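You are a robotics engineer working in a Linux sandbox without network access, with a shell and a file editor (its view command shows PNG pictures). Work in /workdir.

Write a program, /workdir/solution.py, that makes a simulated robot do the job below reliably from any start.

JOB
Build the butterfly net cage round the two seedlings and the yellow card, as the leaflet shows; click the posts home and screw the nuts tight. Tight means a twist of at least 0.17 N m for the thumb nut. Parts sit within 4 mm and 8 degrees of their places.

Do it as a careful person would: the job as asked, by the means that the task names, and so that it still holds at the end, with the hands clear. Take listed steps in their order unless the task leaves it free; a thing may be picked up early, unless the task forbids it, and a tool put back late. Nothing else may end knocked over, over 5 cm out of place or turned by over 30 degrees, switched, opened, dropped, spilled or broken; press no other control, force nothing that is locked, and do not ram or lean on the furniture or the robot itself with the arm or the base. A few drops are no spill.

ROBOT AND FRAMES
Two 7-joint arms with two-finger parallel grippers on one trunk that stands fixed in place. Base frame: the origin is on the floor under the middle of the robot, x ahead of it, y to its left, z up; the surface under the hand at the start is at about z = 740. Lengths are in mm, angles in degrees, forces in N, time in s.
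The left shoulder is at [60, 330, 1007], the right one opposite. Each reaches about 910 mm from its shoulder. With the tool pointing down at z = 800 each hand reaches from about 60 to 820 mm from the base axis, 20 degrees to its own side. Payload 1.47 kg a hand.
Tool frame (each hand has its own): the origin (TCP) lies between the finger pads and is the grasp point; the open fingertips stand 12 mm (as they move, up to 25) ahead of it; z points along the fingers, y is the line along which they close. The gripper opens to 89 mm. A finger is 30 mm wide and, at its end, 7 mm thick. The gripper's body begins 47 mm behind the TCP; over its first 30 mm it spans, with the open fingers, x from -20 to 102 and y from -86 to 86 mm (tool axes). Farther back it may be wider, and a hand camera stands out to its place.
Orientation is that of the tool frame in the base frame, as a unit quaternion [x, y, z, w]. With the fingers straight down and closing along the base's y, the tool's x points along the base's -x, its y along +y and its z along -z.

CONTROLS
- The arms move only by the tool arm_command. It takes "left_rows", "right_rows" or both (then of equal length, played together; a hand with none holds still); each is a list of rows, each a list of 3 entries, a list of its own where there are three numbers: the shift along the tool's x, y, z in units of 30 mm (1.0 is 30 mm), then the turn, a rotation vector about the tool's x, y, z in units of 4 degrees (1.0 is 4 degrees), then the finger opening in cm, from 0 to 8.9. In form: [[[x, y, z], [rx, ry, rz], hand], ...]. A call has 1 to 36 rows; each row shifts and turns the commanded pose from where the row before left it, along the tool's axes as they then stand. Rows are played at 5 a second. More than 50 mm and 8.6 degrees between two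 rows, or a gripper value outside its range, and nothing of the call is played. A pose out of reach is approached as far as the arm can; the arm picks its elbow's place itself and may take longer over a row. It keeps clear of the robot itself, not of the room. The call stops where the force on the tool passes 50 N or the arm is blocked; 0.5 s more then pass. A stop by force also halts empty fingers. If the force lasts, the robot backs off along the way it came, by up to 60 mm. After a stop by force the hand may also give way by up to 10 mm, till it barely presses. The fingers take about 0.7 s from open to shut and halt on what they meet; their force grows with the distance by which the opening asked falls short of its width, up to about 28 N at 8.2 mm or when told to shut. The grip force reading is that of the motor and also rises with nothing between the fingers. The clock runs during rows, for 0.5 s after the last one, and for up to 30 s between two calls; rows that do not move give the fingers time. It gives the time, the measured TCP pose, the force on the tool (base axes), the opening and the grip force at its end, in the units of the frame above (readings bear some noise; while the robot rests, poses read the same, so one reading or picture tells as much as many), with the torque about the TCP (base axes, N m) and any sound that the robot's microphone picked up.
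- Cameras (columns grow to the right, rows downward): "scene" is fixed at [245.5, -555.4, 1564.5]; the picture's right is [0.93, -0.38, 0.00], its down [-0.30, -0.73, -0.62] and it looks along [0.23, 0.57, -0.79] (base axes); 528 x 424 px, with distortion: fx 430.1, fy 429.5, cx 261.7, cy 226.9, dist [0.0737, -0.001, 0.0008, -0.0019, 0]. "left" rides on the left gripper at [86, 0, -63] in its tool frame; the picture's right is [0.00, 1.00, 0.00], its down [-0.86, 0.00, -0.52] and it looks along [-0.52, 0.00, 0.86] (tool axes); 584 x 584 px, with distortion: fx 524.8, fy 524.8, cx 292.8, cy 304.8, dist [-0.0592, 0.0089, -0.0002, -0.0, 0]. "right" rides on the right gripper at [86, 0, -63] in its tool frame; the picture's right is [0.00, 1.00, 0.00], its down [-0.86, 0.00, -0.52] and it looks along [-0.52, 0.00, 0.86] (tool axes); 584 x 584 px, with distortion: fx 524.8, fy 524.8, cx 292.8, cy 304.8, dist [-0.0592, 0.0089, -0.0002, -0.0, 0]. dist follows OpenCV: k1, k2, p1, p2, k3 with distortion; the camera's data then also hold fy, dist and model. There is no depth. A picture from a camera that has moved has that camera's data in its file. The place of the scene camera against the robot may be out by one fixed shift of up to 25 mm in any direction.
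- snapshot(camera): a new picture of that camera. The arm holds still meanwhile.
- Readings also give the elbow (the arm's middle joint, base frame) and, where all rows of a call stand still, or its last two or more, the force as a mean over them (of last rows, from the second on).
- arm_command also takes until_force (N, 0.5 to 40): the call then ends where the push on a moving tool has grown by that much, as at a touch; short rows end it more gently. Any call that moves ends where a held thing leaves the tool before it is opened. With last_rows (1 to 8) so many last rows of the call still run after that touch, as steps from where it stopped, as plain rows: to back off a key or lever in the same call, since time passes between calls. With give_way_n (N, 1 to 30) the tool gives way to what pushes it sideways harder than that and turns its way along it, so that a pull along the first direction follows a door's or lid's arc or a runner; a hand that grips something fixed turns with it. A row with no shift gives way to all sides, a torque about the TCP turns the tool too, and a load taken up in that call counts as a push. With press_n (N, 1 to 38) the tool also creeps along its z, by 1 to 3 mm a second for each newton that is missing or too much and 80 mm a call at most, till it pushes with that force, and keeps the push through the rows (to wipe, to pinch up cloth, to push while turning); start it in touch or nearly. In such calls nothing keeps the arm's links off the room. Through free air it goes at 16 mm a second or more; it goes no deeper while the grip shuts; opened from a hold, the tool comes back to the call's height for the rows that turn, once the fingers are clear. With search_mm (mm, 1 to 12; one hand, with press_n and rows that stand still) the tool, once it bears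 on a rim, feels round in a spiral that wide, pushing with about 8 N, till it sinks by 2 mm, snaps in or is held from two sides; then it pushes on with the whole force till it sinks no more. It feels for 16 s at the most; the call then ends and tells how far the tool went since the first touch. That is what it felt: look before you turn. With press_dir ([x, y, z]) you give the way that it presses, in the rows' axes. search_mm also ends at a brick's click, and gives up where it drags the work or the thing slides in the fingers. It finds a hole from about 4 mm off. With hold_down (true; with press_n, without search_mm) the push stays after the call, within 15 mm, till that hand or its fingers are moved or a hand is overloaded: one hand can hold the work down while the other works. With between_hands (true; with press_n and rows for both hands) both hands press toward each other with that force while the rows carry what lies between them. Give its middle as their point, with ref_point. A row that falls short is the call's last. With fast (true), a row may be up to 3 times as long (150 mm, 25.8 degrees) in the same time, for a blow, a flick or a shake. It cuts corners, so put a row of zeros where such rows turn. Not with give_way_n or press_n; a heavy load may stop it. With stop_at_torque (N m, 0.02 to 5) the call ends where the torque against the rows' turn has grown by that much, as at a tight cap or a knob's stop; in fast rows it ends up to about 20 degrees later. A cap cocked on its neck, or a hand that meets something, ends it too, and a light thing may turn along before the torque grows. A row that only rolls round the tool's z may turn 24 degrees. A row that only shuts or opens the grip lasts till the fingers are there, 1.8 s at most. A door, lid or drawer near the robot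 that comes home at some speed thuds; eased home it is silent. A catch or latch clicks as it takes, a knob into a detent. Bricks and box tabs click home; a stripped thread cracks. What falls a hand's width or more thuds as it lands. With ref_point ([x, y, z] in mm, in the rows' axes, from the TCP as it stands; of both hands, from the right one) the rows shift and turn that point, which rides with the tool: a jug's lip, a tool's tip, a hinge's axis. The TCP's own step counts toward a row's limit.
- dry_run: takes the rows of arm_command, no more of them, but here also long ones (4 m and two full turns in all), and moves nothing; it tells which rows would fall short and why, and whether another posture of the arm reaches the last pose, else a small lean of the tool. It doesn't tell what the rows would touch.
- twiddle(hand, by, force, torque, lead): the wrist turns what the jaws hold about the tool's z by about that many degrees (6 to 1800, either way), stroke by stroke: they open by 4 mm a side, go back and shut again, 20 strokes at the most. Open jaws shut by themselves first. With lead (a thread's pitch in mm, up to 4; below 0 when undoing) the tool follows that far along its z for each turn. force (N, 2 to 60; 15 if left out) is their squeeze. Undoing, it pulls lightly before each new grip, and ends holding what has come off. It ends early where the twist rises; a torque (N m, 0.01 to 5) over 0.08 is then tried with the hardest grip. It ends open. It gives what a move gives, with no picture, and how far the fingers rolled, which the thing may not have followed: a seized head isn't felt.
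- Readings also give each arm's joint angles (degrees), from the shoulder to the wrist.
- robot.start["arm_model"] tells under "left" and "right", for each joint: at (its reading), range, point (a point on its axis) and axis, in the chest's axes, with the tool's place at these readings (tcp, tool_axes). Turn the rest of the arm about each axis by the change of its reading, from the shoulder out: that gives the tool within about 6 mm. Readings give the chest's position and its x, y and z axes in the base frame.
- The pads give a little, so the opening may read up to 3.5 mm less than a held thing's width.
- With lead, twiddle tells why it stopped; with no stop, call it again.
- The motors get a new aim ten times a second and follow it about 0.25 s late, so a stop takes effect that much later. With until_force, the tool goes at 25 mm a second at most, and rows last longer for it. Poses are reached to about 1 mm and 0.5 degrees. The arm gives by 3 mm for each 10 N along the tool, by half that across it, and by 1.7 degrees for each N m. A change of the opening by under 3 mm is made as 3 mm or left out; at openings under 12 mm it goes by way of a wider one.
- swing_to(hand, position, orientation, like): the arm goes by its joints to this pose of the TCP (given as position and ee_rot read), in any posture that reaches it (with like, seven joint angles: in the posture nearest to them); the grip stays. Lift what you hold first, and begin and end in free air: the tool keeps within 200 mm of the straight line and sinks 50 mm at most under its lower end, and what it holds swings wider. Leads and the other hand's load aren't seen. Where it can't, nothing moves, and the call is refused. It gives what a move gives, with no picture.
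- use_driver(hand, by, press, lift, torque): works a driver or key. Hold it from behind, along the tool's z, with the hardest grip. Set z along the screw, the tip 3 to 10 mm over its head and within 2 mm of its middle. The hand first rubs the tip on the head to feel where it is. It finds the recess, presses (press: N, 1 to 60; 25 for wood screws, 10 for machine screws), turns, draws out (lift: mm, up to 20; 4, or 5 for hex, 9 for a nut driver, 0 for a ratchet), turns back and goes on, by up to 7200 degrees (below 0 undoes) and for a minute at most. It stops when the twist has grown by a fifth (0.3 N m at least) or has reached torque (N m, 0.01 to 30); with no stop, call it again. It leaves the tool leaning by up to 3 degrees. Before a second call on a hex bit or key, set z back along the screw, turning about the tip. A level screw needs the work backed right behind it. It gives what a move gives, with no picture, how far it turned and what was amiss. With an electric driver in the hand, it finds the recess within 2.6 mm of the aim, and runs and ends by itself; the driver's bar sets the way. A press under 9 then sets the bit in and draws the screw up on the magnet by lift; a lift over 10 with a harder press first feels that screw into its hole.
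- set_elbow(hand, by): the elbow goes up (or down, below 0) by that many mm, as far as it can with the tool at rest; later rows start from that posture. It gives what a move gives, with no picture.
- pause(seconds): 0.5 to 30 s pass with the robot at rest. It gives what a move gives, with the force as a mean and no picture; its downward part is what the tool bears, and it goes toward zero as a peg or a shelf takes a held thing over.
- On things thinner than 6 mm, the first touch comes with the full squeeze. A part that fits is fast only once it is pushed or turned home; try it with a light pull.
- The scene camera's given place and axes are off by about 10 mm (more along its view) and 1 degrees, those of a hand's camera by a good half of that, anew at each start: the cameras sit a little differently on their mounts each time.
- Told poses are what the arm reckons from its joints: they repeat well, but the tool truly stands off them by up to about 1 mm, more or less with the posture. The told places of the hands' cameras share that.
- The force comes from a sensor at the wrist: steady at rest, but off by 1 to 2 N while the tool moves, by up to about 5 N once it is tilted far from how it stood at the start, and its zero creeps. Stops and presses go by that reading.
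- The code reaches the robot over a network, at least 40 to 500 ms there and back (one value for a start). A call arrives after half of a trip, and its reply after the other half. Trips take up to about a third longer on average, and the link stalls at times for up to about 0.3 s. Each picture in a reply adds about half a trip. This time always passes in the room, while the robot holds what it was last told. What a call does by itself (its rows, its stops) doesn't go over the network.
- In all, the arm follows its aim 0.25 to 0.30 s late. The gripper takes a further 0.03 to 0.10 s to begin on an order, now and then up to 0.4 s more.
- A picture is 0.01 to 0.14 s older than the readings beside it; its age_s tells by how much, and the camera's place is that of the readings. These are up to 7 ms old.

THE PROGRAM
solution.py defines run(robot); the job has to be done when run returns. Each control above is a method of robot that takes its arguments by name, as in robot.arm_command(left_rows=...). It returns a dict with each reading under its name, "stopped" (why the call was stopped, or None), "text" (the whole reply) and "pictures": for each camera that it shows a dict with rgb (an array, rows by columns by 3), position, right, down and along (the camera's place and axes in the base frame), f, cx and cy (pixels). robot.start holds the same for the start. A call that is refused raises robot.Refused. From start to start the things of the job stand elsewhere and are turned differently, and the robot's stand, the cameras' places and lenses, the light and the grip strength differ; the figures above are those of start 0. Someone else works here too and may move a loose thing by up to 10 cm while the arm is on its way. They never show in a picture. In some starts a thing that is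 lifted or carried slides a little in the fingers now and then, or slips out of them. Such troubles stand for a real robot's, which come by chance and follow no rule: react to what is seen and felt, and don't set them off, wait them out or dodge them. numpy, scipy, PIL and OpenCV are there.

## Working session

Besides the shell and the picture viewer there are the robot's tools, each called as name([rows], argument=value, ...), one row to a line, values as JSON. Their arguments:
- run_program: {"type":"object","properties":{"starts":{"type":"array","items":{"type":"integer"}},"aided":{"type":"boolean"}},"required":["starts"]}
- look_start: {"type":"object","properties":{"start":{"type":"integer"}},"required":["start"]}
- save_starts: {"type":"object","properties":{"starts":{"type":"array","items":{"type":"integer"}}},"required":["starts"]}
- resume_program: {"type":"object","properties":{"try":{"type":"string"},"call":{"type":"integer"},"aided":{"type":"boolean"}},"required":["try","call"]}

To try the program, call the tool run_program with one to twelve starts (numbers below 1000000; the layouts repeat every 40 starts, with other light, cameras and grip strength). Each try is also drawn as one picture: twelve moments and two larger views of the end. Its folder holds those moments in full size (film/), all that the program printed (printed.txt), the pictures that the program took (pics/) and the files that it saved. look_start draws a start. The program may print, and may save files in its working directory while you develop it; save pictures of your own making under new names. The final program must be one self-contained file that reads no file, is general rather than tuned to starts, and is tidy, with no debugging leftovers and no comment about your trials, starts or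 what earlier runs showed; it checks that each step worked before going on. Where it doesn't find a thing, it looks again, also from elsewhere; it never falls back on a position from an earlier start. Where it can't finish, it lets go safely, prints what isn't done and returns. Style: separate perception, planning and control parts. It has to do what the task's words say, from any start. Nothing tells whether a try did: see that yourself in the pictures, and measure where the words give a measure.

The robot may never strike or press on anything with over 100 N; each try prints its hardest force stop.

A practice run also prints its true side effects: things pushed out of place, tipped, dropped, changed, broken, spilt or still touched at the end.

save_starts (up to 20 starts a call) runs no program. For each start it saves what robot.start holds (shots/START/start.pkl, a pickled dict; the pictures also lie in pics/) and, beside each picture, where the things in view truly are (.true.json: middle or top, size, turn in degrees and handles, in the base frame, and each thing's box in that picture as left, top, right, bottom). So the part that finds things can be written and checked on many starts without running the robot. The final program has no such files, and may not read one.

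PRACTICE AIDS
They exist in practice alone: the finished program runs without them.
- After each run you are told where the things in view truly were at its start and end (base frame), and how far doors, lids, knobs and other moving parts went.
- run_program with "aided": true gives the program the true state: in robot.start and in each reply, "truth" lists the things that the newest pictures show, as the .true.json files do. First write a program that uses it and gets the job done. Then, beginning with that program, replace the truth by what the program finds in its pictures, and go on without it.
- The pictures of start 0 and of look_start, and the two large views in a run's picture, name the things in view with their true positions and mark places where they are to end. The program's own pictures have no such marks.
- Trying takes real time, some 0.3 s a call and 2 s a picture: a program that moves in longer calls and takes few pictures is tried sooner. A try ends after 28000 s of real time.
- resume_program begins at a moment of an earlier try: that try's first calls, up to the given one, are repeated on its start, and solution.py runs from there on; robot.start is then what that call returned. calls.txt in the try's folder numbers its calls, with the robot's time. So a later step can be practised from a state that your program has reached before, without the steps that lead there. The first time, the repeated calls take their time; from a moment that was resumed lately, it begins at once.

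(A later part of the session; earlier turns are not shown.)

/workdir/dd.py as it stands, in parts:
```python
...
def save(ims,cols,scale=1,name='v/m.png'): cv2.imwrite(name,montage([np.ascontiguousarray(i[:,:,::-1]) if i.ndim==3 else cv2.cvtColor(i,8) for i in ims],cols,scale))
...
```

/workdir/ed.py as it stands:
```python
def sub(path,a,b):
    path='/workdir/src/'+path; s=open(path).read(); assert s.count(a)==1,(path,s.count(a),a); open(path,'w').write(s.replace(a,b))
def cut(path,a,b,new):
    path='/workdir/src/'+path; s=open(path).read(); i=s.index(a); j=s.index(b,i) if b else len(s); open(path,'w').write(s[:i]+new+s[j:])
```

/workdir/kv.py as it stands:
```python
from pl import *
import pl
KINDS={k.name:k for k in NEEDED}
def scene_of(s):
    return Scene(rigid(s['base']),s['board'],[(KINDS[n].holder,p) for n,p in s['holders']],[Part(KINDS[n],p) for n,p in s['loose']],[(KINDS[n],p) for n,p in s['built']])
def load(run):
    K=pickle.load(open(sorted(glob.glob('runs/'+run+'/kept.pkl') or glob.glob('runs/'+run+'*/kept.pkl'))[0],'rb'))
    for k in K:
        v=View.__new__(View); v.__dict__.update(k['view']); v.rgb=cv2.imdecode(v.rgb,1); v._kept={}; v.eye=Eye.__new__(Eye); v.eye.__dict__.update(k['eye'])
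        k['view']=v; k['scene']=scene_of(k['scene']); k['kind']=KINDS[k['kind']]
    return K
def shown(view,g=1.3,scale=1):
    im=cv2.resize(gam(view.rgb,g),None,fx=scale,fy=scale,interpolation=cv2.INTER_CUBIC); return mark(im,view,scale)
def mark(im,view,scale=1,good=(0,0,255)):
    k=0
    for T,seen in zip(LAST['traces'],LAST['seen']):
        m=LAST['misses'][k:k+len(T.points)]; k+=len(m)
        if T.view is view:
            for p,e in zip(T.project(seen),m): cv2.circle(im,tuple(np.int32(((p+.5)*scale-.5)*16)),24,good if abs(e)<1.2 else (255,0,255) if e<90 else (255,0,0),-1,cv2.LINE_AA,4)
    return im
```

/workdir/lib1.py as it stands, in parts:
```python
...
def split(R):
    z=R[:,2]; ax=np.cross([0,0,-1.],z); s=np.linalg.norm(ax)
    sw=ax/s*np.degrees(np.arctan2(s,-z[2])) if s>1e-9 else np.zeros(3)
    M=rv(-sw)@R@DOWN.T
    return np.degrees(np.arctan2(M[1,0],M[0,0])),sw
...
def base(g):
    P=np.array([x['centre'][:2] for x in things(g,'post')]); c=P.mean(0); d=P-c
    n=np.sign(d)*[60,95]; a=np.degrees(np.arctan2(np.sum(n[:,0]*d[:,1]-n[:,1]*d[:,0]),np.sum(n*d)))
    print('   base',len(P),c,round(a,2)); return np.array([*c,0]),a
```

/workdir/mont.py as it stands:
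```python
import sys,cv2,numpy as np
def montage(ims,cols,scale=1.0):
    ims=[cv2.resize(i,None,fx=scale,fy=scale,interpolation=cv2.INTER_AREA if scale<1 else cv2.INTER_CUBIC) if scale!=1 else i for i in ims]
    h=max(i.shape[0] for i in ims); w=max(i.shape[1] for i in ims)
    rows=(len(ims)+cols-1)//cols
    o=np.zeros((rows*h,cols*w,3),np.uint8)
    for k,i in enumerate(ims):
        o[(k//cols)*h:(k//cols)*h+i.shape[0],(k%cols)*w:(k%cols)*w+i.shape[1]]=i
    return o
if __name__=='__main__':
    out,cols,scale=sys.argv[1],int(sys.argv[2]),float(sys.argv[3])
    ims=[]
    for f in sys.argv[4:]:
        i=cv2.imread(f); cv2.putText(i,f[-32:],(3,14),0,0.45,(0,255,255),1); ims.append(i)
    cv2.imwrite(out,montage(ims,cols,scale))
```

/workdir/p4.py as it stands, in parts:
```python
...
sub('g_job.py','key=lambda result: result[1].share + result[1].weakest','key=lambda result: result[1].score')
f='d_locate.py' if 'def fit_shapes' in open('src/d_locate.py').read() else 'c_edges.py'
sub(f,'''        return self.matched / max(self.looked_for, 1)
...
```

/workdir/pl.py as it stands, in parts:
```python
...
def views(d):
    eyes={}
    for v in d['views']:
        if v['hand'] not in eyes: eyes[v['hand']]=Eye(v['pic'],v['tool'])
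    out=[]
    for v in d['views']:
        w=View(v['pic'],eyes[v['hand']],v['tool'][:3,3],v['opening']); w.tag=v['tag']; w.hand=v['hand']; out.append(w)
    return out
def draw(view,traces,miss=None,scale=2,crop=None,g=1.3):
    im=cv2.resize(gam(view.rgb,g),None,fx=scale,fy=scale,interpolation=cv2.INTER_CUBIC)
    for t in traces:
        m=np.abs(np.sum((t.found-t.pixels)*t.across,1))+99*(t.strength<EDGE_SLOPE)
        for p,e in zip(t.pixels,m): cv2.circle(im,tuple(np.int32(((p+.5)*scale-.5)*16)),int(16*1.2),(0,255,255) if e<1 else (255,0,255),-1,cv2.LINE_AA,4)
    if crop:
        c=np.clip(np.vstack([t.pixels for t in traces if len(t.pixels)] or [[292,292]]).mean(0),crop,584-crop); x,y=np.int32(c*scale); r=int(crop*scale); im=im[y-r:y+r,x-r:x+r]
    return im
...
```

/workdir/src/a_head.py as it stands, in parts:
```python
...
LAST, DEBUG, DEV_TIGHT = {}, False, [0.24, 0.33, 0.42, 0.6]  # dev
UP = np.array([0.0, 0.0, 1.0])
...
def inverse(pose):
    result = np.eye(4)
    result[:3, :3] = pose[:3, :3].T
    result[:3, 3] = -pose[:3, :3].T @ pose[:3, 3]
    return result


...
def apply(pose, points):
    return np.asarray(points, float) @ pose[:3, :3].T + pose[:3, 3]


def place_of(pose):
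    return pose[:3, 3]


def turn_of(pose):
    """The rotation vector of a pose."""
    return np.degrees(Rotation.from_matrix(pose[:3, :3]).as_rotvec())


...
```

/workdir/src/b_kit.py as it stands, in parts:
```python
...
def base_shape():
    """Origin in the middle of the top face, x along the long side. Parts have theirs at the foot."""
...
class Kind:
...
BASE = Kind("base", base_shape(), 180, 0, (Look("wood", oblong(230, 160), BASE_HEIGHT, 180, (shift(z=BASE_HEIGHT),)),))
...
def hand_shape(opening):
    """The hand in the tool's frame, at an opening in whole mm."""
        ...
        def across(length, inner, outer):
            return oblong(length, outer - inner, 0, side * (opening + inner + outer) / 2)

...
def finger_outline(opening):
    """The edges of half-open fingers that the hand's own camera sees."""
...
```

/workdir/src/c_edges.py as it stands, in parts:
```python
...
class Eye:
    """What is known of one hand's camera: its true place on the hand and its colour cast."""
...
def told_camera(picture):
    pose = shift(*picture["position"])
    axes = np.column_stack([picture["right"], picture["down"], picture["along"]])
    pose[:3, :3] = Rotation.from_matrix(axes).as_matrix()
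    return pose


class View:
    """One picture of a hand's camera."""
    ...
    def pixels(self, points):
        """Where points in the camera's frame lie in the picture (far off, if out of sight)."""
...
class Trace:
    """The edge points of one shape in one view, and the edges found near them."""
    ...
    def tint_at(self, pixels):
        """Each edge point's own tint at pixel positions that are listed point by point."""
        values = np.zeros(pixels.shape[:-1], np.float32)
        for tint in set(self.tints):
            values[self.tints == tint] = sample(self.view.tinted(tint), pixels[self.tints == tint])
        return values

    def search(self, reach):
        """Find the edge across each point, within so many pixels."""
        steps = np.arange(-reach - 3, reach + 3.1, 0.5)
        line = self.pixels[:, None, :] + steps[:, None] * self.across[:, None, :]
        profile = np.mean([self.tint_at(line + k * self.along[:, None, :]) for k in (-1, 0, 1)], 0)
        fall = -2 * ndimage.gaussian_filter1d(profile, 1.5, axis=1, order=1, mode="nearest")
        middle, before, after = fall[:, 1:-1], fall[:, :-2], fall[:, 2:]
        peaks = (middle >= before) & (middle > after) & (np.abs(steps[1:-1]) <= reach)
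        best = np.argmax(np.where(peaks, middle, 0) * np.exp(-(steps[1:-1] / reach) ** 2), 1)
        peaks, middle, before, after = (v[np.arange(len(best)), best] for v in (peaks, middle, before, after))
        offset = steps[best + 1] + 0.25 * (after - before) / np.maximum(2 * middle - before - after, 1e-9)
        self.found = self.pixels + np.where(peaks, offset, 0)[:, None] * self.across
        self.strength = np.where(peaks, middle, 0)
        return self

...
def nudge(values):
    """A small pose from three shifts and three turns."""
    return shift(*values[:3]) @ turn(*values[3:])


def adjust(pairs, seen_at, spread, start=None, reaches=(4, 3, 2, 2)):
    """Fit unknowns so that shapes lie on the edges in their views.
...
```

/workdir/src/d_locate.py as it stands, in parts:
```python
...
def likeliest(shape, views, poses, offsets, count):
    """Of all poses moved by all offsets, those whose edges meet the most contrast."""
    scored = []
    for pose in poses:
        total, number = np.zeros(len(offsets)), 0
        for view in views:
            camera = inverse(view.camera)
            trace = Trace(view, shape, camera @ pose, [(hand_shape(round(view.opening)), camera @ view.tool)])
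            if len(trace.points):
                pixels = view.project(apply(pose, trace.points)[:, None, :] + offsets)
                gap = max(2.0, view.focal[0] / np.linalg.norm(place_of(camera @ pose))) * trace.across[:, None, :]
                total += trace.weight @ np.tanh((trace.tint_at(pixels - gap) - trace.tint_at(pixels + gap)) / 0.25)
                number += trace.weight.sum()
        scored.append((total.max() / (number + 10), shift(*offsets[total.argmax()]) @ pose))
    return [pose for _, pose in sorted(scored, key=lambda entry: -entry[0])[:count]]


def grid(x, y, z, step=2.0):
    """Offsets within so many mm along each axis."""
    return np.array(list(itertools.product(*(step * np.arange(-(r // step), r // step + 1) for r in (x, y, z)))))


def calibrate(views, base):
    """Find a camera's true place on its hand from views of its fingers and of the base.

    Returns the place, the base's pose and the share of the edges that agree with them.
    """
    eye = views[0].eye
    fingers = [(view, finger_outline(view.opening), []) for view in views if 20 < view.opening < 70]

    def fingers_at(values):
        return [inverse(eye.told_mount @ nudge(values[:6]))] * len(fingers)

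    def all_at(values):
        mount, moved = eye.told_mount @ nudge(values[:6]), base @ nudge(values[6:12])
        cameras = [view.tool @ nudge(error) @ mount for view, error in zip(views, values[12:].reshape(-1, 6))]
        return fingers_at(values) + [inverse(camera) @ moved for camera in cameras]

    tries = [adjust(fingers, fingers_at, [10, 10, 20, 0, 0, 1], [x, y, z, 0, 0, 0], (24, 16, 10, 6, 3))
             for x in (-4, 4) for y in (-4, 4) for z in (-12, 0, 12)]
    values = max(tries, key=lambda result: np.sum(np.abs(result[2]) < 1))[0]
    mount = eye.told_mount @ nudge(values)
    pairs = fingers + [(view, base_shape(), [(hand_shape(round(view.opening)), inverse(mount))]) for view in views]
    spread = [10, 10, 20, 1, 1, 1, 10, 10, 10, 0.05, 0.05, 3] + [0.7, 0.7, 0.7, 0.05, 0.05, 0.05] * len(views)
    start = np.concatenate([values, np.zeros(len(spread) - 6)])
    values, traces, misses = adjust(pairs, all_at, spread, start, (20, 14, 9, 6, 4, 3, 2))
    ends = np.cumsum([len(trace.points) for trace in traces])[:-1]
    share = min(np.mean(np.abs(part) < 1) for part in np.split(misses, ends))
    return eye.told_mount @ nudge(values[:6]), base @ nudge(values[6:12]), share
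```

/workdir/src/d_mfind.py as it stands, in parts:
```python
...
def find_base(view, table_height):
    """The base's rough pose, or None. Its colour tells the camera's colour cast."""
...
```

```bash
cd /workdir; for r in 021_start0 021_start29 023_start0; do echo "== $r"; grep -n -B3 -A3 "left the tool\|not in the fingers" runs/$r/log.txt | cut -c1-190 | head -40; done; echo; cat runs/024_start41/log.txt | cut -c1-180 | sed -n 20,50p;  cat runs/024_start90/log.txt | cut -c1-180 | sed -n 20,50p
```

```text
== 021_start0
122-#446 t687 take roof left 0.00 [578.7 255.7 794.3] 149.97 [ 0. -0.  0.]
123-#450 t693 examined roof [0.99/279] [ 1.5 -1.   0. ] [ 0.   0.  -0.1]
124-#460 t706 gripped 24.80 [-0.5  0.   0.3] [-0.   0.1  0.3]
125:#462 t708    reply arm_command thud stopped in row 7 (left hand): the held thing left the tool; the commanded pose is now the measured one
126-#483 t749 found roof [571.2 213.1 759. ] 0
127-#488 t756 cage [0.94/211] [-0.1  0.1 -0.5] -0.02
128-#488 t756 take roof left 0.00 [571.2 213.1 794.3] 153.33 [ 0. -0.  0.]
--
163-#625 t959 take thumb nut left -0.20 [393.7 393.  777.3] -162.00 [ 0. -0.  0.]
164-#629 t966 examined thumb nut [0.93/42] [ 1.2 -1.3  0. ] [0. 0. 0.]
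165-#639 t979 gripped 24.80 [0.1 0.3 0.7] [0.3 0.3 0.5]
166:#641 t981    reply arm_command None stopped in row 5 (left hand): the held thing left the tool; the commanded pose is now the measured one
167-#690 t1080 found thumb nut [399.7 355.5 758. ] 0
168-#691 t1080 take thumb nut left -0.20 [399.7 355.5 777.3] 180.00 [ 0. -0.  0.]
169-#695 t1088 examined thumb nut [0.95/42] [ 0.4 -0.4  0. ] [0. 0. 0.]
170-#706 t1102 gripped 24.40 [-0.4  0.2  0.5] [ 0.1 -0.1  0.2]
171:#708 t1105    reply arm_command None stopped in row 7 (left hand): the held thing left the tool; the commanded pose is now the measured one
172-#717 t1119 found thumb nut [410.2 273.5 758. ] 0
173-#718 t1119 take thumb nut left -0.20 [410.2 273.5 777.3] 162.00 [ 0. -0.  0.]
174-#722 t1128 examined thumb nut [0.90/40] [-0.5  0.1  0. ] [0. 0. 0.]
== 021_start29
97-#351 t539 take short panel right 0.40 [ 518.6 -254.6  857.3] -89.85 [ 0. -0.  0.]
98-#355 t546 examined short panel [1.00/54] [ 1.3 -0.9  0. ] [ 0.   0.  -0.1]
99-#360 t554 gripped 4.00 [ 0.4 -0.1  0.4] [ 0.4 -0.1  0.3]
100:#362 t556    reply arm_command None stopped in row 1 (right hand): the held thing left the tool; the commanded pose is now the measured one
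101-#521 t852 found short panel [306.8 477.6 789.4] 0
102-#522 t852 take short panel left 0.10 [306.8 477.6 847.3] 179.83 [ 0. -0.  0.]
103-#526 t858 examined short panel [0.13/7] [ 2.  -3.3  0. ] [0.  0.  0.3]
== 023_start0
45-#171 t256 take thumb nut left 2.00 [347.7 434.9 767.3] 88.88 [-41.9   0.8   0. ]
46-#179 t269 examined twice thumb nut [0.88 0.81/75] [-0.  -0.6  1. ] 57.10
47-#188 t289 gripped 23.20 [-1.5  0.2  2.8] [0.2 0.4 0.7]
48:#190 t294    reply arm_command None stopped in row 19 (left hand): the held thing left the tool; the commanded pose is now the measured one
49:#190 t294 MISHAP the left arm did not get there: stopped in row 19 (left hand): the held thing left the tool; the commanded pose is now the measured one
50-#201 t318 found thumb nut [358.7  61.6 758.1] 0
51-#204 t326 take corner post left -0.10 [ 379.2 -255.   834.9] 89.66 [ 0. -0.  0.]
52-#208 t335 examined corner post [0.86 0.13/37] [-0.4  0.8  0. ] [0.  0.  0.1]

#130 t222 take yellow card right 1.10 [ 639.4 -227.7  828.3] -90.16 [22.  -0.1  0. ]
#134 t230 examined yellow card [0.82 0.50/36] [-0.4 -0.6  0. ] [ 0.   0.  -0.2]
#141 t242 gripped 2.90 [-0.4 -0.1  0.5] [-0.2  0.2  0.4] [-33.  40.  43. 101.  -5.  47. -84.]
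#145 t252 held [1.00 0.50/7] [  2.6   0.  -15.3] [-0.  -1.8 -0. ] 2.90
#145 t252 cage [0.34 0.27/67] [-2.3  5.4 -1.6] -0.29
#150 t259 cage [0.38 0.38/124] [4.4 5.6 0.1] 3.54
#150 t259 cage far [0.39 0.36/122] [ 0.4  5.5 -0.1]
#153 t273 held [0.88 0.50/6] [  2.7   0.  -15.3] [-0.  -1.8 -0. ] 2.90
#153 t273 cage [0.24 0.21/62] [ 9.3  5.8 -2.7] -0.11
#160 t284 lowered 0.40 [-0.3  0.4  1.3] [ 0.1 -0.8  0.4]
#166 t290 cage [0.38 0.33/119] [ 4.7 -0.1  0.2] -0.20
#170 t296 cage [0.31 0.29/94] [ 4.3  5.6 -0. ] 3.54
#170 t296 cage far [0.28 0.23/89] [ 0.1  3.8 -0.1]
#174 t307 cage [0.31 0.27/94] [ 4.1  5.6 -0.1] 3.57
#178 t312 cage [0.30 0.26/94] [ 0.1  3.5 -0.2] -1.65
#178 t312 cage far [0.30 0.25/92] [ 0.1  3.6 -0.2]
#178 t312 MISHAP the cage is not to be seen
#182 t323 cage [0.40 0.36/111] [-3.5  0.3 -0.3] -0.26
#186 t328 cage [0.31 0.26/97] [ 0.2  4.1 -0.2] -1.78
#186 t328 cage far [0.29 0.25/92] [ 0.1  3.8 -0.2]
#190 t338 cage [0.30 0.29/89] [ 4.2  5.5 -0.1] 3.56
#194 t342 cage [0.32 0.30/102] [ 0.5  4.  -0.1] -1.87
#194 t342 cage far [0.31 0.29/98] [ 0.4  3.6 -0.2]
#194 t342 MISHAP the cage is not to be seen
#198 t353 cage [0.40 0.36/111] [-3.3  0.4 -0.1] -0.29
#202 t357 cage [0.32 0.31/101] [ 0.2  4.3 -0.1] -1.92
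#202 t357 cage far [0.30 0.27/95] [-0.   3.7 -0.2]
#206 t368 cage [0.26 0.25/80] [ 0.1  3.4 -0.1] -2.03
#210 t371 cage [0.32 0.30/101] [ 0.3  4.  -0.1] -1.81
#210 t371 cage far [0.30 0.27/93] [ 0.2  3.7 -0.2]
#210 t371 MISHAP the cage is not to be seen
#75 t109 take yellow card right 0.70 [ 638.8 -333.1  810.2] 90.23 [-8. -0.  0.]
#79 t116 examined yellow card [0.75 0.50/37] [ 4.2 -3.9  0. ] [0. 0. 0.]
#79 t116 MISHAP a yellow card is a little off
#80 t116 take yellow card right 0.70 [ 643.  -337.   810.2] 90.23 [-8. -0.  0.]
#84 t119 examined yellow card [0.74 0.38/39] [-0.8 -3.7  0. ] [ 0.   0.  -0.8]
#90 t130 gripped 3.20 [-2.3 -0.4  1. ] [-0.7 -0.1 -0.3] [  4.  32.  -4. 100.  -8.  49.  97.]
#94 t137 held [0.03 0.10/0] [0. 0. 0.] [ 0. -0. -0.] 2.90
#94 t137 cage [0.96 0.92/181] [ 8.2  3.7 12.3] -0.12
#101 t147 lowered 0.63 [ 0.  -0.1  1. ] [0.7 0.4 0.6]
#107 t154 cage [0.90 0.84/295] [-1.7  0.3  1.1] 0.02
#107 t154 seated yellow card [0.85 0.50/41] [-0.2 -1.3 -0. ] [ 0.8 -0.3 -0.6]
#110 t163 take seedling left 0.10 [596.  200.8 799.1] 150.00 [ 0. -0.  0.]
#114 t170 examined seedling [0.82 0.61/34] [-0.3 -0.2  0. ] [0. 0. 0.]
#127 t187 gripped 49.70 [-0.1  0.   0. ] [-0.3 -0.1  0.3] [  6.  28.   8. 109.  -5.  44. -12.]
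#131 t195 held [0.89 0.83/39] [ 1.2 -0.1 -0.1] [-0.  -1.4  0. ] 49.70
#131 t195 cage [0.30 0.23/31] [ 5.  -2.  -0.8] 0.23
#135 t202 cage [0.47 0.41/162] [-7.2 -0.6 -0.5] 0.21
#135 t202 cage far [0.47 0.40/162] [-7.3 -0.6 -0.4]
#138 t218 held [0.88 0.79/38] [ 1.1 -0.1 -0.1] [-0.  -1.6 -0. ] 49.70
#138 t218 cage [0.36 0.16/41] [-8.4 -1.  -0.1] 0.18
#145 t229 lowered -0.01 [0.3 0.1 0.6] [-0.3 -0.2 -0. ]
#151 t234 cage [0.43 0.36/81] [ 4.9  1.8 -0.1] 0.23
#155 t242 cage [0.50 0.47/156] [-7.6 -0.7 -0.2] 0.23
#155 t242 cage far [0.49 0.47/153] [-7.6 -0.6 -0.2]
#159 t255 cage [0.46 0.43/147] [-8.1  1.8 -0.1] 0.22
#163 t258 cage [0.52 0.49/161] [-3.1 -0.3 -0.2] 0.31
#163 t258 cage far [0.51 0.47/157] [-7.7 -0.3 -0.3]
#163 t258 MISHAP the cage is not to be seen
#167 t272 cage [0.33 0.17/95] [ 0.5  2.7 -0.8] -0.05
#171 t276 cage [0.50 0.47/158] [-0.2 -0.4 -0.3] 0.02
#171 t276 cage far [0.50 0.47/154] [-0.2 -0.4 -0.3]
```

```bash
cd /workdir; cat pl.py dd.py | head -50; ls runs/024_start90/pics | head -30 | tr '\n' ' '; cat runs/024_start90/pics/014_right.json; cat > t24.py <<'E'
from kv import *
import json
def cal_views(run,side):
    K=load(run) ; eyes=K[-1]['eyes'] if K else None
    fs=[f for f in sorted(glob.glob('runs/%s/pics/*_%s.png'%(run,side))) if '/000_' not in f][:4]
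    e=Eye.__new__(Eye); e.__dict__.update(eyes[side]); true=e.mount; e.mount=e.told_mount; V=[]
    for f,o in zip(fs,(88.8,88.8,45,0)):
        j=json.load(open(f[:-4]+'.json')); j['rgb']=cv2.imread(f)[:,:,::-1].copy()
        V.append(View(j,e,place_of(told_camera(j)@inverse(e.told_mount)),o))
    return V,true
if __name__=='__main__':
  for run,side in (('024_start90','right'),('024_start41','left'),('024_start51','left'),('024_start90','left')):
    V,true=cal_views(run,side); b=find_base(V[0],740.); t=time.time()
    m,b2,s=calibrate(V[1:],b); print(run,side,place_of(b),'->',place_of(b2),round(s,2),place_of(inverse(V[0].eye.told_mount)@m),turn_of(inverse(V[0].eye.told_mount)@m),time.time()-t)
    b3=b.copy(); b3[2,3]=768
    m,b2,s=calibrate(V[1:],b3); print('   ',place_of(b2),round(s,2),place_of(inverse(V[0].eye.told_mount)@m),turn_of(inverse(V[0].eye.told_mount)@m))
    for i in range(2):
        m,b2,s=calibrate(V[1:],b2); print('   again',place_of(b2),round(s,2),place_of(inverse(V[0].eye.told_mount)@m),turn_of(inverse(V[0].eye.told_mount)@m))
E
sed -i '1a import time' t24.py; python3 t24.py
```

```text
import pickle,glob,sys
src=''.join(open('src/'+f).read() for f in sorted(__import__('os').listdir('src')) if f[1]=='_')
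DEBUG=False
exec(compile(src,'built','exec'))
from dd import *
np.set_printoptions(precision=2,suppress=True,linewidth=200)
def views(d):
    eyes={}
    for v in d['views']:
        if v['hand'] not in eyes: eyes[v['hand']]=Eye(v['pic'],v['tool'])
    out=[]
    for v in d['views']:
        w=View(v['pic'],eyes[v['hand']],v['tool'][:3,3],v['opening']); w.tag=v['tag']; w.hand=v['hand']; out.append(w)
    return out
def draw(view,traces,miss=None,scale=2,crop=None,g=1.3):
    im=cv2.resize(gam(view.rgb,g),None,fx=scale,fy=scale,interpolation=cv2.INTER_CUBIC)
    for t in traces:
        m=np.abs(np.sum((t.found-t.pixels)*t.across,1))+99*(t.strength<EDGE_SLOPE)
        for p,e in zip(t.pixels,m): cv2.circle(im,tuple(np.int32(((p+.5)*scale-.5)*16)),int(16*1.2),(0,255,255) if e<1 else (255,0,255),-1,cv2.LINE_AA,4)
    if crop:
        c=np.clip(np.vstack([t.pixels for t in traces if len(t.pixels)] or [[292,292]]).mean(0),crop,584-crop); x,y=np.int32(c*scale); r=int(crop*scale); im=im[y-r:y+r,x-r:x+r]
    return im
def cviews(r):
    d=data(r); V=views(d); C=pickle.load(open('cals.pkl','rb'))
    for v in V: v.eye.mount,v.eye.white=C[r,v.hand]
    return d,V
def crop(v,p,mm=25,size=300,g=1.6):
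    c=v.project(np.array(p,float)); z=apply(inverse(v.camera),p)[2]; s=size/(2*mm*524.8/z)
    M=np.array([[s,0,size/2-s*c[0]],[0,s,size/2-s*c[1]]]); return cv2.warpAffine(gam(v.rgb,g),M,(size,size),flags=cv2.INTER_CUBIC),M
def overlay(f,c,mm,size=330,g=1.4):
    ims=[];k=0;byview={}
    for T,seen in zip(f.traces,f.seen):
        m=f.misses[k:k+len(T.points)]; k+=len(m); v=T.view
        if id(v) not in byview: byview[id(v)]=crop(v,c,mm=mm,size=size,g=g)
        im,M=byview[id(v)]
        for p,e in zip(T.project(seen),m): cv2.circle(im,tuple(np.int32((M@[*p,1])*16)),22,(0,0,255) if abs(e)<1.2 else (255,0,255) if e<90 else (255,0,0),-1,cv2.LINE_AA,4)
    return [im for im,M in byview.values()]
import pickle,glob,cv2,numpy as np
from mont import montage
RUNS=sorted(glob.glob('runs/01[78]_*'))
def data(r): return pickle.load(open(r+'/data.pkl','rb'))
def save(ims,cols,scale=1,name='v/m.png'): cv2.imwrite(name,montage([np.ascontiguousarray(i[:,:,::-1]) if i.ndim==3 else cv2.cvtColor(i,8) for i in ims],cols,scale))
def gam(im,g=1.8): return (255*(im/255.)**(1/g)).astype(np.uint8)
000_left.json 000_left.png 000_right.json 000_right.png 000_scene.json 000_scene.png 008_right.json 008_right.png 014_right.json 014_right.png 020_right.json 020_right.png 026_right.json 026_right.png 032_right.json 032_right.png 036_right.json 036_right.png 041_right.json 041_right.png 049_left.json 049_left.png 055_left.json 055_left.png 061_left.json 061_left.png 067_left.json 067_left.png 073_left.json 073_left.png {"position": [659.8, 38.6, 1198.2], "right": [0.5199, -0.8543, -0.0015], "down": [-0.8542, -0.5199, 0.0072], "along": [-0.0069, -0.0025, -1.0], "f": 524.8, "cx": 292.8, "cy": 304.8, "fy": 524.8, "dist": [-0.0592, 0.0089, -0.0002, -0.0, 0], "model": "radial", "age_s": 0.039}024_start90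 right [658.42  38.77 769.67] -> [662.15  35.82 780.38] 0.57 [  7.86  -2.92 -11.13] [-0.1  -0.08 -0.22] 0.18710064888000488
    [662.16  35.82 780.37] 0.57 [  7.87  -2.92 -11.12] [-0.1  -0.09 -0.21]
   again [662.13  35.83 780.48] 0.57 [  7.79  -2.91 -11.2 ] [-0.1  -0.08 -0.28]
   again [662.11  35.84 780.49] 0.57 [  7.78  -2.91 -11.22] [-0.1  -0.08 -0.3 ]
024_start41 left [668.92 129.54 771.78] -> [662.73 124.57 784.33] 0.57 [  7.26   7.23 -13.15] [ 0.27 -0.12  0.2 ] 0.19000244140625
    [662.74 124.57 784.32] 0.57 [  7.25   7.23 -13.15] [ 0.27 -0.12  0.19]
   again [662.65 124.54 784.39] 0.57 [  7.3    7.26 -13.19] [ 0.27 -0.12  0.25]
   again [662.62 124.52 784.4 ] 0.57 [  7.31   7.26 -13.19] [ 0.26 -0.11  0.27]
024_start51 left [669.39 -18.25 768.65] -> [664.92 -20.18 767.74] 0.74 [4.06 1.94 0.66] [-0.11 -0.01 -0.26] 0.18614768981933594
    [664.92 -20.18 767.74] 0.74 [4.06 1.94 0.66] [-0.11 -0.01 -0.26]
   again [664.9  -20.19 767.74] 0.74 [4.06 1.94 0.66] [-0.11 -0.01 -0.27]
   again [664.9  -20.2  767.74] 0.74 [4.05 1.94 0.66] [-0.11 -0.   -0.27]
024_start90 left [667.63  35.99 757.36] -> [663.93  29.46 767.77] 0.85 [  2.52  -1.14 -10.81] [-0.13  0.49 -0.39] 0.19815921783447266
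    [663.93  29.46 767.79] 0.85 [  2.52  -1.13 -10.81] [-0.13  0.49 -0.4 ]
   again [663.92  29.45 767.79] 0.85 [  2.51  -1.14 -10.81] [-0.13  0.49 -0.4 ]
   again [663.91  29.46 767.79] 0.85 [  2.52  -1.15 -10.81] [-0.13  0.48 -0.4 ]
```

```bash
cd /workdir; cat > t25.py <<'E'
from t24 import *
ims=[]
for run,side in (('024_start90','right'),('024_start41','left'),('024_start51','left')):
    V,true=cal_views(run,side); base=find_base(V[0],740.); views=V[1:]; eye=V[0].eye
    fingers = [(view, finger_outline(view.opening), []) for view in views if 20 < view.opening < 70]
    def fingers_at(values): return [inverse(eye.told_mount @ nudge(values[:6]))] * len(fingers)
    def all_at(values):
        mount, moved = eye.told_mount @ nudge(values[:6]), base @ nudge(values[6:12])
        cameras = [view.tool @ nudge(error) @ mount for view, error in zip(views, values[12:].reshape(-1, 6))]
        return fingers_at(values) + [inverse(camera) @ moved for camera in cameras]
    tries = [adjust(fingers, fingers_at, [10, 10, 20, 0, 0, 1], [x, y, z, 0, 0, 0], (24, 16, 10, 6, 3)) for x in (-4, 4) for y in (-4, 4) for z in (-12, 0, 12)]
    print(run,side)
    for t in tries:
        values=t[0]; mount = eye.told_mount @ nudge(values)
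        pairs = fingers + [(view, base_shape(), [(hand_shape(round(view.opening)), inverse(mount))]) for view in views]
        spread = [10, 10, 20, 1, 1, 1, 10, 10, 10, 0.05, 0.05, 3] + [0.7, 0.7, 0.7, 0.05, 0.05, 0.05] * len(views)
        v2, traces, misses = adjust(pairs, all_at, spread, np.concatenate([values, np.zeros(len(spread) - 6)]), (20, 14, 9, 6, 4, 3, 2))
        ends = np.cumsum([len(trace.points) for trace in traces])[:-1]
        print('  ',t[0],np.sum(np.abs(t[2])<1),len(t[2]),'->',v2[:3],place_of(base@nudge(v2[6:12])),np.array([np.mean(np.abs(part) < 1) for part in np.split(misses, ends)]))
    best=max(tries, key=lambda result: np.sum(np.abs(result[2]) < 1))
    ims.append(draw(fingers[0][0],best[1],scale=1.5)[500:,100:780])
save(ims,2,1,'v.png')
E
python3 t25.py
```

```text
024_start90 right
   [-3.45  1.81 -0.33  0.    0.    0.01] 3 72 -> [ 7.22 -0.43 -4.6 ] [660.53  33.8  774.17] [0.15 0.92 0.88 0.85]
   [-2.61 -0.25 -1.44  0.    0.   -0.02] 4 72 -> [ 7.24 -1.35 -3.21] [660.99  34.14 772.72] [0.26 0.92 0.89 0.85]
   [-1.75  2.02  2.05  0.    0.    0.04] 4 72 -> [ 5.37  0.43 -8.82] [658.95  34.93 778.4 ] [0.28 0.92 0.89 0.86]
   [-2.22  3.24  0.95  0.    0.   -0.  ] 4 72 -> [  1.54   1.34 -14.74] [656.11  37.45 784.33] [0.   0.92 0.88 0.85]
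   [-4.06  1.57  3.21  0.    0.    0.04] 5 72 -> [ 7.39 -0.54 -4.51] [660.73  33.73 774.06] [0.   0.92 0.87 0.85]
   [-0.37  0.43 16.58  0.    0.    0.5 ] 15 71 -> [ 5.48  0.15 -8.79] [659.15  35.02 778.34] [0.29 0.92 0.88 0.87]
   [  8.64  -2.97 -10.43   0.     0.     0.85] 53 72 -> [  7.86  -2.92 -11.13] [662.15  35.82 780.38] [0.57 0.92 0.93 0.89]
   [ 5.13 -7.72  7.21  0.    0.   -0.09] 19 62 -> [  4.48 -10.8   11.19] [663.84  39.64 757.79] [0.38 0.92 0.92 0.87]
   [  8.54  -1.85 -12.34   0.     0.     0.74] 49 72 -> [  7.86  -2.92 -11.12] [662.15  35.81 780.38] [0.57 0.92 0.94 0.89]
   [  3.75   8.73 -13.63   0.     0.     0.47] 19 72 -> [  5.42   1.29 -10.23] [658.59  34.54 779.87] [0.29 0.92 0.92 0.87]
   [ 2.53  1.1   2.65  0.    0.   -0.06] 18 72 -> [  5.38   1.79 -10.83] [658.31  34.37 780.49] [0.28 0.92 0.91 0.88]
   [ 4.65  2.68 18.    0.    0.   -0.18] 34 68 -> [10.2  -0.46  2.04] [662.52  30.95 767.59] [0.48 0.92 0.92 0.88]
024_start41 left
   [-3.05 -0.02 -0.04  0.    0.    0.22] 22 72 -> [-2.78  2.21 -3.39] [670.12 130.98 774.25] [0.47 0.79 0.8  0.71]
   [-5.6  -1.91  6.16  0.    0.   -2.1 ] 11 72 -> [1.18 8.37 4.61] [664.2  131.51 766.91] [0.08 0.79 0.79 0.7 ]
   [-0.59 -2.19 18.15  0.    0.    3.25] 10 56 -> [-2.63 -0.92 15.54] [671.14 131.41 755.37] [0.42 0.79 0.78 0.7 ]
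   [ -2.01   6.51 -11.19   0.     0.     1.49] 50 72 -> [ -1.84   7.13 -11.17] [667.05 131.9  782.31] [0.68 0.79 0.8  0.71]
   [ -2.01   6.51 -11.19   0.     0.     1.49] 50 72 -> [ -1.84   7.13 -11.17] [667.05 131.9  782.31] [0.68 0.79 0.8  0.71]
   [ -2.01   6.51 -11.19   0.     0.     1.48] 50 72 -> [ -1.84   7.13 -11.17] [667.05 131.9  782.31] [0.68 0.79 0.8  0.71]
   [  2.45  -3.57 -20.2    0.     0.     0.11] 37 72 -> [  2.91  -2.6  -21.67] [670.21 122.89 791.87] [0.43 0.78 0.78 0.7 ]
   [  2.12   4.96 -15.29   0.     0.     0.43] 30 72 -> [  8.65  10.24 -10.47] [660.11 125.07 781.95] [0.25 0.79 0.81 0.73]
   [ 5.79 -1.6  15.26  0.    0.    0.47] 25 68 -> [ 5.62  9.65 -4.26] [661.75 127.77 775.78] [0.15 0.79 0.78 0.7 ]
   [  6.04   6.01 -12.38   0.     0.    -1.05] 52 72 -> [  7.26   7.23 -13.15] [662.73 124.57 784.33] [0.57 0.79 0.81 0.72]
   [  6.04   6.01 -12.38   0.     0.    -1.05] 52 72 -> [  7.26   7.23 -13.15] [662.73 124.57 784.33] [0.57 0.79 0.81 0.72]
   [ 1.64  4.47 10.79  0.    0.    0.3 ] 41 72 -> [2.18 9.23 3.64] [663.5  131.15 767.94] [0.99 0.79 0.81 0.72]
024_start51 left
   [  0.94  -0.47 -14.61   0.     0.     1.15] 52 72 -> [  0.86  -1.17 -14.03] [668.5  -20.89 781.97] [0.71 0.74 0.77 0.8 ]
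   [-1.78 -3.92 -0.99  0.    0.   -0.01] 23 72 -> [ 0.54 -4.85 -8.27] [670.38 -22.19 775.97] [0.65 0.74 0.76 0.78]
   [ 0.92 -4.01  7.39  0.    0.    1.48] 25 71 -> [-0.47 -4.63  7.72] [670.89 -20.24 760.23] [0.33 0.74 0.76 0.79]
   [-3.73  2.77 -2.73  0.    0.    0.09] 22 72 -> [-6.91 -1.52 18.33] [673.28 -13.05 750.  ] [0.23 0.74 0.75 0.79]
   [ 14.41  -7.01 -54.73   0.     0.    -0.22] 20 72 -> [-7.31 -1.   18.96] [673.27 -12.41 749.43] [0.16 0.74 0.78 0.78]
   [-2.85  2.39 10.45  0.    0.    0.29] 19 72 -> [-2.58  1.78  8.62] [668.92 -15.1  759.87] [0.21 0.74 0.75 0.8 ]
   [  0.94  -0.47 -14.6    0.     0.     1.16] 52 72 -> [  0.86  -1.17 -14.03] [668.5  -20.89 781.97] [0.71 0.74 0.77 0.8 ]
   [ 3.95  0.25  3.72  0.    0.   -0.39] 59 72 -> [4.06 1.94 0.66] [664.92 -20.18 767.75] [0.99 0.74 0.79 0.81]
   [ 3.97 -1.21  6.18  0.    0.   -0.37] 49 72 -> [4.06 1.93 0.66] [664.91 -20.18 767.74] [0.99 0.74 0.79 0.81]
   [ 4.04  2.13  0.57  0.    0.   -0.27] 71 72 -> [4.06 1.94 0.66] [664.92 -20.18 767.74] [0.99 0.74 0.79 0.81]
   [ 4.04  2.13  0.57  0.    0.   -0.27] 71 72 -> [4.06 1.94 0.66] [664.92 -20.18 767.74] [0.99 0.74 0.79 0.81]
   [ 4.04  2.13  0.57  0.    0.   -0.27] 71 72 -> [4.06 1.94 0.66] [664.92 -20.18 767.75] [0.99 0.74 0.79 0.81]
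```

```bash
cd /workdir; cp -r src src_bak2; cat ed.py; python3 - <<'E'
from ed import *
sub('src/c_edges.py','''    def search(self, reach):''','''    def contrast(self, pixels, gap):
        """How much contrast the edges meet in all, for each of several sets of pixel positions."""
        gap = gap * self.across[:, None, :]
        return self.weight @ np.tanh((self.tint_at(pixels - gap) - self.tint_at(pixels + gap)) / 0.25)

    def search(self, reach):''')
sub('src/d_locate.py','''                gap = max(2.0, view.focal[0] / np.linalg.norm(place_of(camera @ pose))) * trace.across[:, None, :]
                total += trace.weight @ np.tanh((trace.tint_at(pixels - gap) - trace.tint_at(pixels + gap)) / 0.25)
''','''                total += trace.contrast(pixels, max(2.0, view.focal[0] / np.linalg.norm(place_of(camera @ pose))))
''')
s=open('src/d_locate.py').read()
s=s[:s.index('def calibrate')]+'''def mount_by_fingers(view):
    """The nudge of a camera on its hand that puts the half-open fingers where a view shows them."""
    outline, told = finger_outline(view.opening), view.eye.told_mount
    trace, tries = Trace(view, outline, inverse(told)), []
    for z in range(-24, 25, 3):
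        offsets = grid(16, 16, 0, 0.5) + z * UP
        contrast = trace.contrast(view.pixels(apply(inverse(told), trace.points)[:, None, :] - offsets), 3)
        tries.append(adjust([(view, outline, [])], lambda values: [inverse(told @ nudge(values))],
                            [10, 10, 20, 0, 0, 1], [*offsets[contrast.argmax()], 0, 0, 0], (8, 6, 4, 3)))
    return max(tries, key=lambda result: np.sum(np.abs(result[2]) < 1))[0]


def calibrate(views, base):
    """Find a camera's true place on its hand from views of the base; the first shows half-open fingers.

    Returns the place, the base's pose and the share of the edges that agree with them.
    """
    told = views[0].eye.told_mount

    def seen_at(values):
        mount, moved = told @ nudge(values[:6]), base @ nudge(values[6:12])
        cameras = [view.tool @ nudge(error) @ mount for view, error in zip(views, values[12:].reshape(-1, 6))]
        return [inverse(mount)] + [inverse(camera) @ moved for camera in cameras]

    values = mount_by_fingers(views[0])
    pairs = [(views[0], finger_outline(views[0].opening), [])]
    pairs += [(view, BASE.shape, [(hand_shape(round(view.opening)), inverse(told @ nudge(values)))]) for view in views]
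    spread = [10, 10, 20, 1, 1, 1, 10, 10, 10, 0.05, 0.05, 3] + [0.7, 0.7, 0.7, 0.05, 0.05, 0.05] * len(views)
    values = np.concatenate([values, np.zeros(len(spread) - 6)])
    values, traces, misses = adjust(pairs, seen_at, spread, values, (20, 14, 9, 6, 4, 3, 2))
    fingers, *others = np.split(np.abs(misses) < 1, np.cumsum([len(trace.points) for trace in traces])[:-1])
    return told @ nudge(values[:6]), base @ nudge(values[6:12]), min(np.mean(fingers), 1.3 * min(map(np.mean, others)))
'''
open('src/d_locate.py','w').write(s)
E
cat > t25.py <<'E'
from t24 import *
for r in sorted(glob.glob('runs/02[1-9]*')):
  for side in ('right','left'):
    try: V,true=cal_views(r[5:],side)
    except Exception as e: print(r,'x'); continue
    b=find_base(V[0],740.)
    if b is None: print(r,side,'nobase'); continue
    t=time.time(); m,b2,s=calibrate([V[2],V[1],V[3]],b); told=inverse(V[0].eye.told_mount)
    print(r[5:],side,place_of(b2),round(s,2),place_of(told@m),place_of(inverse(true)@m),round(time.time()-t,1))
E
python3 t25.py
```

```text
def sub(path,a,b):
    path='/workdir/src/'+path; s=open(path).read(); assert s.count(a)==1,(path,s.count(a),a); open(path,'w').write(s.replace(a,b))
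def cut(path,a,b,new):
    path='/workdir/src/'+path; s=open(path).read(); i=s.index(a); j=s.index(b,i) if b else len(s); open(path,'w').write(s[:i]+new+s[j:])
021_start0 right [513.42 -20.6  767.96] 0.8 [0.24 5.87 6.51] [ 0.01 -0.01 -0.34] 0.2
021_start0 left [514.19 -20.26 767.71] 0.86 [-0.04  4.54 -2.52] [-0.03 -0.07 -0.35] 0.2
021_start1 right [664.11 131.27 768.34] 0.9 [-2.82 -2.72  4.69] [-0.03 -0.06 -0.33] 0.2
021_start1 left [663.65 130.71 767.03] 0.84 [-2.87 -0.46  7.03] [-0.05 -0.06 -0.32] 0.2
021_start14 right [513.9   79.35 767.17] 0.82 [3.66 3.08 7.94] [ 0.01 -0.03 -0.32] 0.2
021_start14 left [515.83  79.55 768.43] 0.8 [ 3.08 -6.19 10.55] [ 0.01 -0.09 -0.33] 0.2
021_start22 right [514.56 -70.33 767.77] 0.81 [-6.72  1.4  -1.13] [-0.01 -0.02 -0.17] 0.2
021_start22 left [515.14 -69.21 767.95] 0.89 [ 1.38 -2.74  2.55] [-0.   -0.01 -0.17] 0.2
021_start29 right [514.05 -19.89 767.86] 0.86 [ 1.49 -1.8  16.27] [ 0.04 -0.06 -0.29] 0.2
021_start29 left [514.32 -19.69 767.03] 0.9 [-1.97 -0.78 -7.67] [-0.01  0.04  0.38] 0.2
021_start6 right [564.5  -19.24 768.09] 0.89 [ 2.07 -6.95 12.77] [ 0.01 -0.02  0.01] 0.2
021_start6 left [564.4  -19.19 767.46] 0.92 [-6.59 -0.79 -3.6 ] [0.02 0.09 0.53] 0.2
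runs/022_start1 x
runs/022_start1 x
023_start0 right [513.22 -20.61 767.96] 0.82 [0.31 5.89 6.48] [ 0.03 -0.01 -0.34] 0.2
023_start0 left [514.26 -20.33 767.85] 0.88 [-0.06  4.56 -2.5 ] [ 0.   -0.04 -0.36] 0.2
023_start1 right [664.37 131.41 768.03] 0.93 [-2.91 -2.68  4.68] [-0.06 -0.03 -0.34] 0.2
023_start1 left [663.56 130.64 766.95] 0.8 [-2.78 -0.51  7.05] [-0.05 -0.1  -0.31] 0.2
023_start14 right [514.11  79.1  767.16] 0.81 [3.6  3.1  7.94] [-0.01 -0.   -0.33] 0.2
023_start14 left [515.59  79.57 768.63] 0.81 [ 3.01 -6.34 10.38] [-0.03 -0.11 -0.3 ] 0.2
023_start29 right [514.03 -19.97 767.81] 0.89 [ 1.5  -1.75 16.22] [ 0.04 -0.06 -0.28] 0.2
023_start29 left [514.48 -19.91 767.93] 0.91 [-2.03 -0.88 -8.46] [-0.06 -0.05 -0.37] 0.2
024_start0 right [513.29 -20.51 767.94] 0.81 [0.31 5.84 6.51] [-0.   -0.02 -0.34] 0.2
024_start0 left [514.21 -20.23 767.76] 0.88 [-0.08  4.52 -2.49] [-0.01 -0.06 -0.35] 0.2
024_start41 right [664.55 131.11 767.62] 0.87 [-0.6   3.44 -1.73] [-0.01  0.02  0.18] 0.2
024_start41 left [662.73 124.57 784.33] 0.57 [  7.26   7.23 -13.15] [-0.06 -0.01 -0.18] 0.2
024_start42 right [563.49 -19.56 766.8 ] 0.81 [-1.82 -0.74 -3.02] [-0.01  0.09  0.34] 0.2
024_start42 left [564.04 -20.12 767.16] 0.87 [ 4.28  1.53 -1.  ] [0.03 0.05 0.36] 0.2
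024_start51 right [662.77 -21.36 766.98] 0.9 [ 3.69 -2.45 -3.13] [-0.    0.08  0.35] 0.2
024_start51 left [664.92 -20.18 767.74] 0.74 [4.06 1.94 0.66] [-0.02 -0.04  0.39] 0.2
024_start89 right [562.94  28.6  767.9 ] 0.83 [2.08 1.76 6.51] [ 0.    0.04 -0.2 ] 0.2
024_start89 left [564.32  29.12 768.07] 0.83 [ 1.45  7.09 -5.6 ] [ 0.   -0.08 -0.17] 0.2
024_start90 right [662.15  35.82 780.38] 0.57 [  7.86  -2.92 -11.13] [0.12 0.17 0.88] 0.2
024_start90 left [663.93  29.46 767.77] 0.85 [  2.52  -1.14 -10.81] [ 0.01 -0.07 -0.8 ] 0.2Traceback (most recent call last):
  File "<stdin>", line 2, in <module>
  File "/workdir/ed.py", line 2, in sub
    path='/workdir/src/'+path; s=open(path).read(); assert s.count(a)==1,(path,s.count(a),a); open(path,'w').write(s.replace(a,b))
                                 ~~~~^^^^^^
FileNotFoundError: [Errno 2] No such file or directory: '/workdir/src/src/c_edges.py'
```

```bash
cd /workdir; python3 - <<'E'
from ed import *
sub('c_edges.py','''    def search(self, reach):''','''    def contrast(self, pixels, gap):
        """How much contrast the edges meet in all, for each of several sets of pixel positions."""
        gap = gap * self.across[:, None, :]
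        return self.weight @ np.tanh((self.tint_at(pixels - gap) - self.tint_at(pixels + gap)) / 0.25)

    def search(self, reach):''')
sub('d_locate.py','''                gap = max(2.0, view.focal[0] / np.linalg.norm(place_of(camera @ pose))) * trace.across[:, None, :]
                total += trace.weight @ np.tanh((trace.tint_at(pixels - gap) - trace.tint_at(pixels + gap)) / 0.25)
''','''                total += trace.contrast(pixels, max(2.0, view.focal[0] / np.linalg.norm(place_of(camera @ pose))))
''')
cut('d_locate.py','def calibrate',None,'''def mount_by_fingers(view):
    """The nudge of a camera on its hand that puts the half-open fingers where a view shows them."""
    outline, told = finger_outline(view.opening), view.eye.told_mount
    trace, tries = Trace(view, outline, inverse(told)), []
    for z in range(-24, 25, 3):
        offsets = grid(16, 16, 0, 0.5) + z * UP
        contrast = trace.contrast(view.pixels(apply(inverse(told), trace.points)[:, None, :] - offsets), 3)
        tries.append(adjust([(view, outline, [])], lambda values: [inverse(told @ nudge(values))],
                            [10, 10, 20, 0, 0, 1], [*offsets[contrast.argmax()], 0, 0, 0], (8, 6, 4, 3)))
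    return max(tries, key=lambda result: np.sum(np.abs(result[2]) < 1))[0]


def calibrate(views, base):
    """Find a camera's true place on its hand from views of the base; the first shows half-open fingers.

    Returns the place, the base's pose and whether the fingers' and the base's edges agree with them.
    """
    told = views[0].eye.told_mount

    def seen_at(values):
        mount, moved = told @ nudge(values[:6]), base @ nudge(values[6:12])
        cameras = [view.tool @ nudge(error) @ mount for view, error in zip(views, values[12:].reshape(-1, 6))]
        return [inverse(mount)] + [inverse(camera) @ moved for camera in cameras]

    values = mount_by_fingers(views[0])
    pairs = [(views[0], finger_outline(views[0].opening), [])]
    pairs += [(view, BASE.shape, [(hand_shape(round(view.opening)), inverse(told @ nudge(values)))]) for view in views]
    spread = [10, 10, 20, 1, 1, 1, 10, 10, 10, 0.05, 0.05, 3] + [0.7, 0.7, 0.7, 0.05, 0.05, 0.05] * len(views)
    values = np.concatenate([values, np.zeros(len(spread) - 6)])
    values, traces, misses = adjust(pairs, seen_at, spread, values, (20, 14, 9, 6, 4, 3, 2))
    fingers, *others = np.split(np.abs(misses) < 1, np.cumsum([len(trace.points) for trace in traces])[:-1])
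    LAST.update(shares=(np.mean(fingers), min(map(np.mean, others))))  # dev
    return told @ nudge(values[:6]), base @ nudge(values[6:12]), np.mean(fingers) > 0.8 and min(map(np.mean, others)) > 0.55
''')
E
sed -i 's/round(s,2),place_of(told@m)/s,np.array(LAST["shares"]),place_of(told@m)/' t25.py; python3 t25.py
```

```text
021_start0 right [513.42 -20.6  767.96] True [1.  0.8] [0.24 5.87 6.51] [ 0.01 -0.01 -0.34] 0.4
021_start0 left [514.19 -20.26 767.71] True [1.   0.86] [-0.04  4.54 -2.52] [-0.03 -0.07 -0.35] 0.4
021_start1 right [664.11 131.27 768.34] True [1.  0.9] [-2.82 -2.72  4.69] [-0.03 -0.06 -0.33] 0.4
021_start1 left [663.65 130.71 767.03] True [1.   0.84] [-2.87 -0.46  7.03] [-0.05 -0.06 -0.32] 0.4
021_start14 right [513.9   79.35 767.17] True [0.99 0.82] [3.66 3.08 7.94] [ 0.01 -0.03 -0.32] 0.4
021_start14 left [515.83  79.55 768.43] True [0.94 0.8 ] [ 3.08 -6.19 10.55] [ 0.01 -0.09 -0.33] 0.4
021_start22 right [514.56 -70.33 767.77] True [0.99 0.81] [-6.72  1.4  -1.13] [-0.01 -0.02 -0.17] 0.5
021_start22 left [515.14 -69.21 767.95] True [0.97 0.89] [ 1.38 -2.74  2.55] [-0.   -0.01 -0.17] 0.5
021_start29 right [514.05 -19.89 767.86] True [0.97 0.86] [ 1.49 -1.8  16.27] [ 0.04 -0.06 -0.29] 0.4
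021_start29 left [514.32 -19.7  767.03] True [1.  0.9] [-1.97 -0.78 -7.67] [-0.01  0.04  0.38] 0.4
021_start6 right [564.5  -19.24 768.09] True [0.97 0.89] [ 2.07 -6.95 12.77] [ 0.01 -0.02  0.01] 0.4
021_start6 left [564.4  -19.19 767.46] True [0.97 0.92] [-6.59 -0.79 -3.6 ] [0.02 0.09 0.53] 0.4
runs/022_start1 x
runs/022_start1 x
023_start0 right [513.22 -20.61 767.96] True [1.   0.82] [0.31 5.89 6.48] [ 0.03 -0.01 -0.34] 0.4
023_start0 left [514.26 -20.33 767.85] True [1.   0.88] [-0.06  4.56 -2.5 ] [ 0.01 -0.05 -0.36] 0.4
023_start1 right [664.37 131.41 768.03] True [1.   0.93] [-2.91 -2.68  4.67] [-0.06 -0.03 -0.34] 0.4
023_start1 left [663.56 130.64 766.95] True [0.99 0.8 ] [-2.78 -0.51  7.05] [-0.05 -0.1  -0.31] 0.4
023_start14 right [514.11  79.1  767.16] True [0.97 0.81] [3.6  3.1  7.94] [-0.01  0.   -0.33] 0.4
023_start14 left [515.59  79.57 768.63] True [0.92 0.81] [ 3.01 -6.34 10.38] [-0.03 -0.11 -0.3 ] 0.4
023_start29 right [514.03 -19.97 767.81] True [0.97 0.89] [ 1.5  -1.75 16.22] [ 0.04 -0.06 -0.28] 0.4
023_start29 left [514.47 -19.91 767.93] True [1.   0.91] [-2.03 -0.88 -8.46] [-0.06 -0.05 -0.37] 0.4
024_start0 right [513.29 -20.51 767.94] True [1.   0.81] [0.31 5.84 6.51] [-0.   -0.02 -0.34] 0.4
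024_start0 left [514.21 -20.23 767.76] True [1.   0.88] [-0.08  4.52 -2.49] [-0.01 -0.06 -0.35] 0.4
024_start41 right [664.55 131.11 767.62] True [1.   0.87] [-0.6   3.44 -1.73] [-0.01  0.02  0.18] 0.4
024_start41 left [663.5  131.15 767.94] True [0.99 0.72] [2.18 9.23 3.64] [-5.1   2.08 16.62] 0.4
024_start42 right [563.49 -19.56 766.8 ] True [1.   0.81] [-1.82 -0.74 -3.02] [-0.01  0.09  0.34] 0.4
024_start42 left [564.04 -20.12 767.16] True [0.92 0.87] [ 4.28  1.53 -1.  ] [0.03 0.05 0.36] 0.4
024_start51 right [662.77 -21.36 766.98] True [0.99 0.9 ] [ 3.69 -2.45 -3.13] [-0.    0.08  0.35] 0.4
024_start51 left [664.92 -20.18 767.74] True [0.99 0.74] [4.06 1.94 0.66] [-0.02 -0.04  0.39] 0.4
024_start89 right [562.94  28.6  767.89] True [0.89 0.83] [2.09 1.76 6.51] [ 0.    0.03 -0.2 ] 0.4
024_start89 left [564.32  29.12 768.07] True [1.   0.83] [ 1.45  7.09 -5.6 ] [ 0.   -0.08 -0.17] 0.4
024_start90 right [662.33  30.9  767.03] True [0.96 0.88] [10.09 -0.21  2.63] [ 2.36  2.85 14.64] 0.4
024_start90 left [663.93  29.46 767.77] True [1.   0.85] [  2.52  -1.14 -10.81] [ 0.01 -0.07 -0.8 ] 0.4
```

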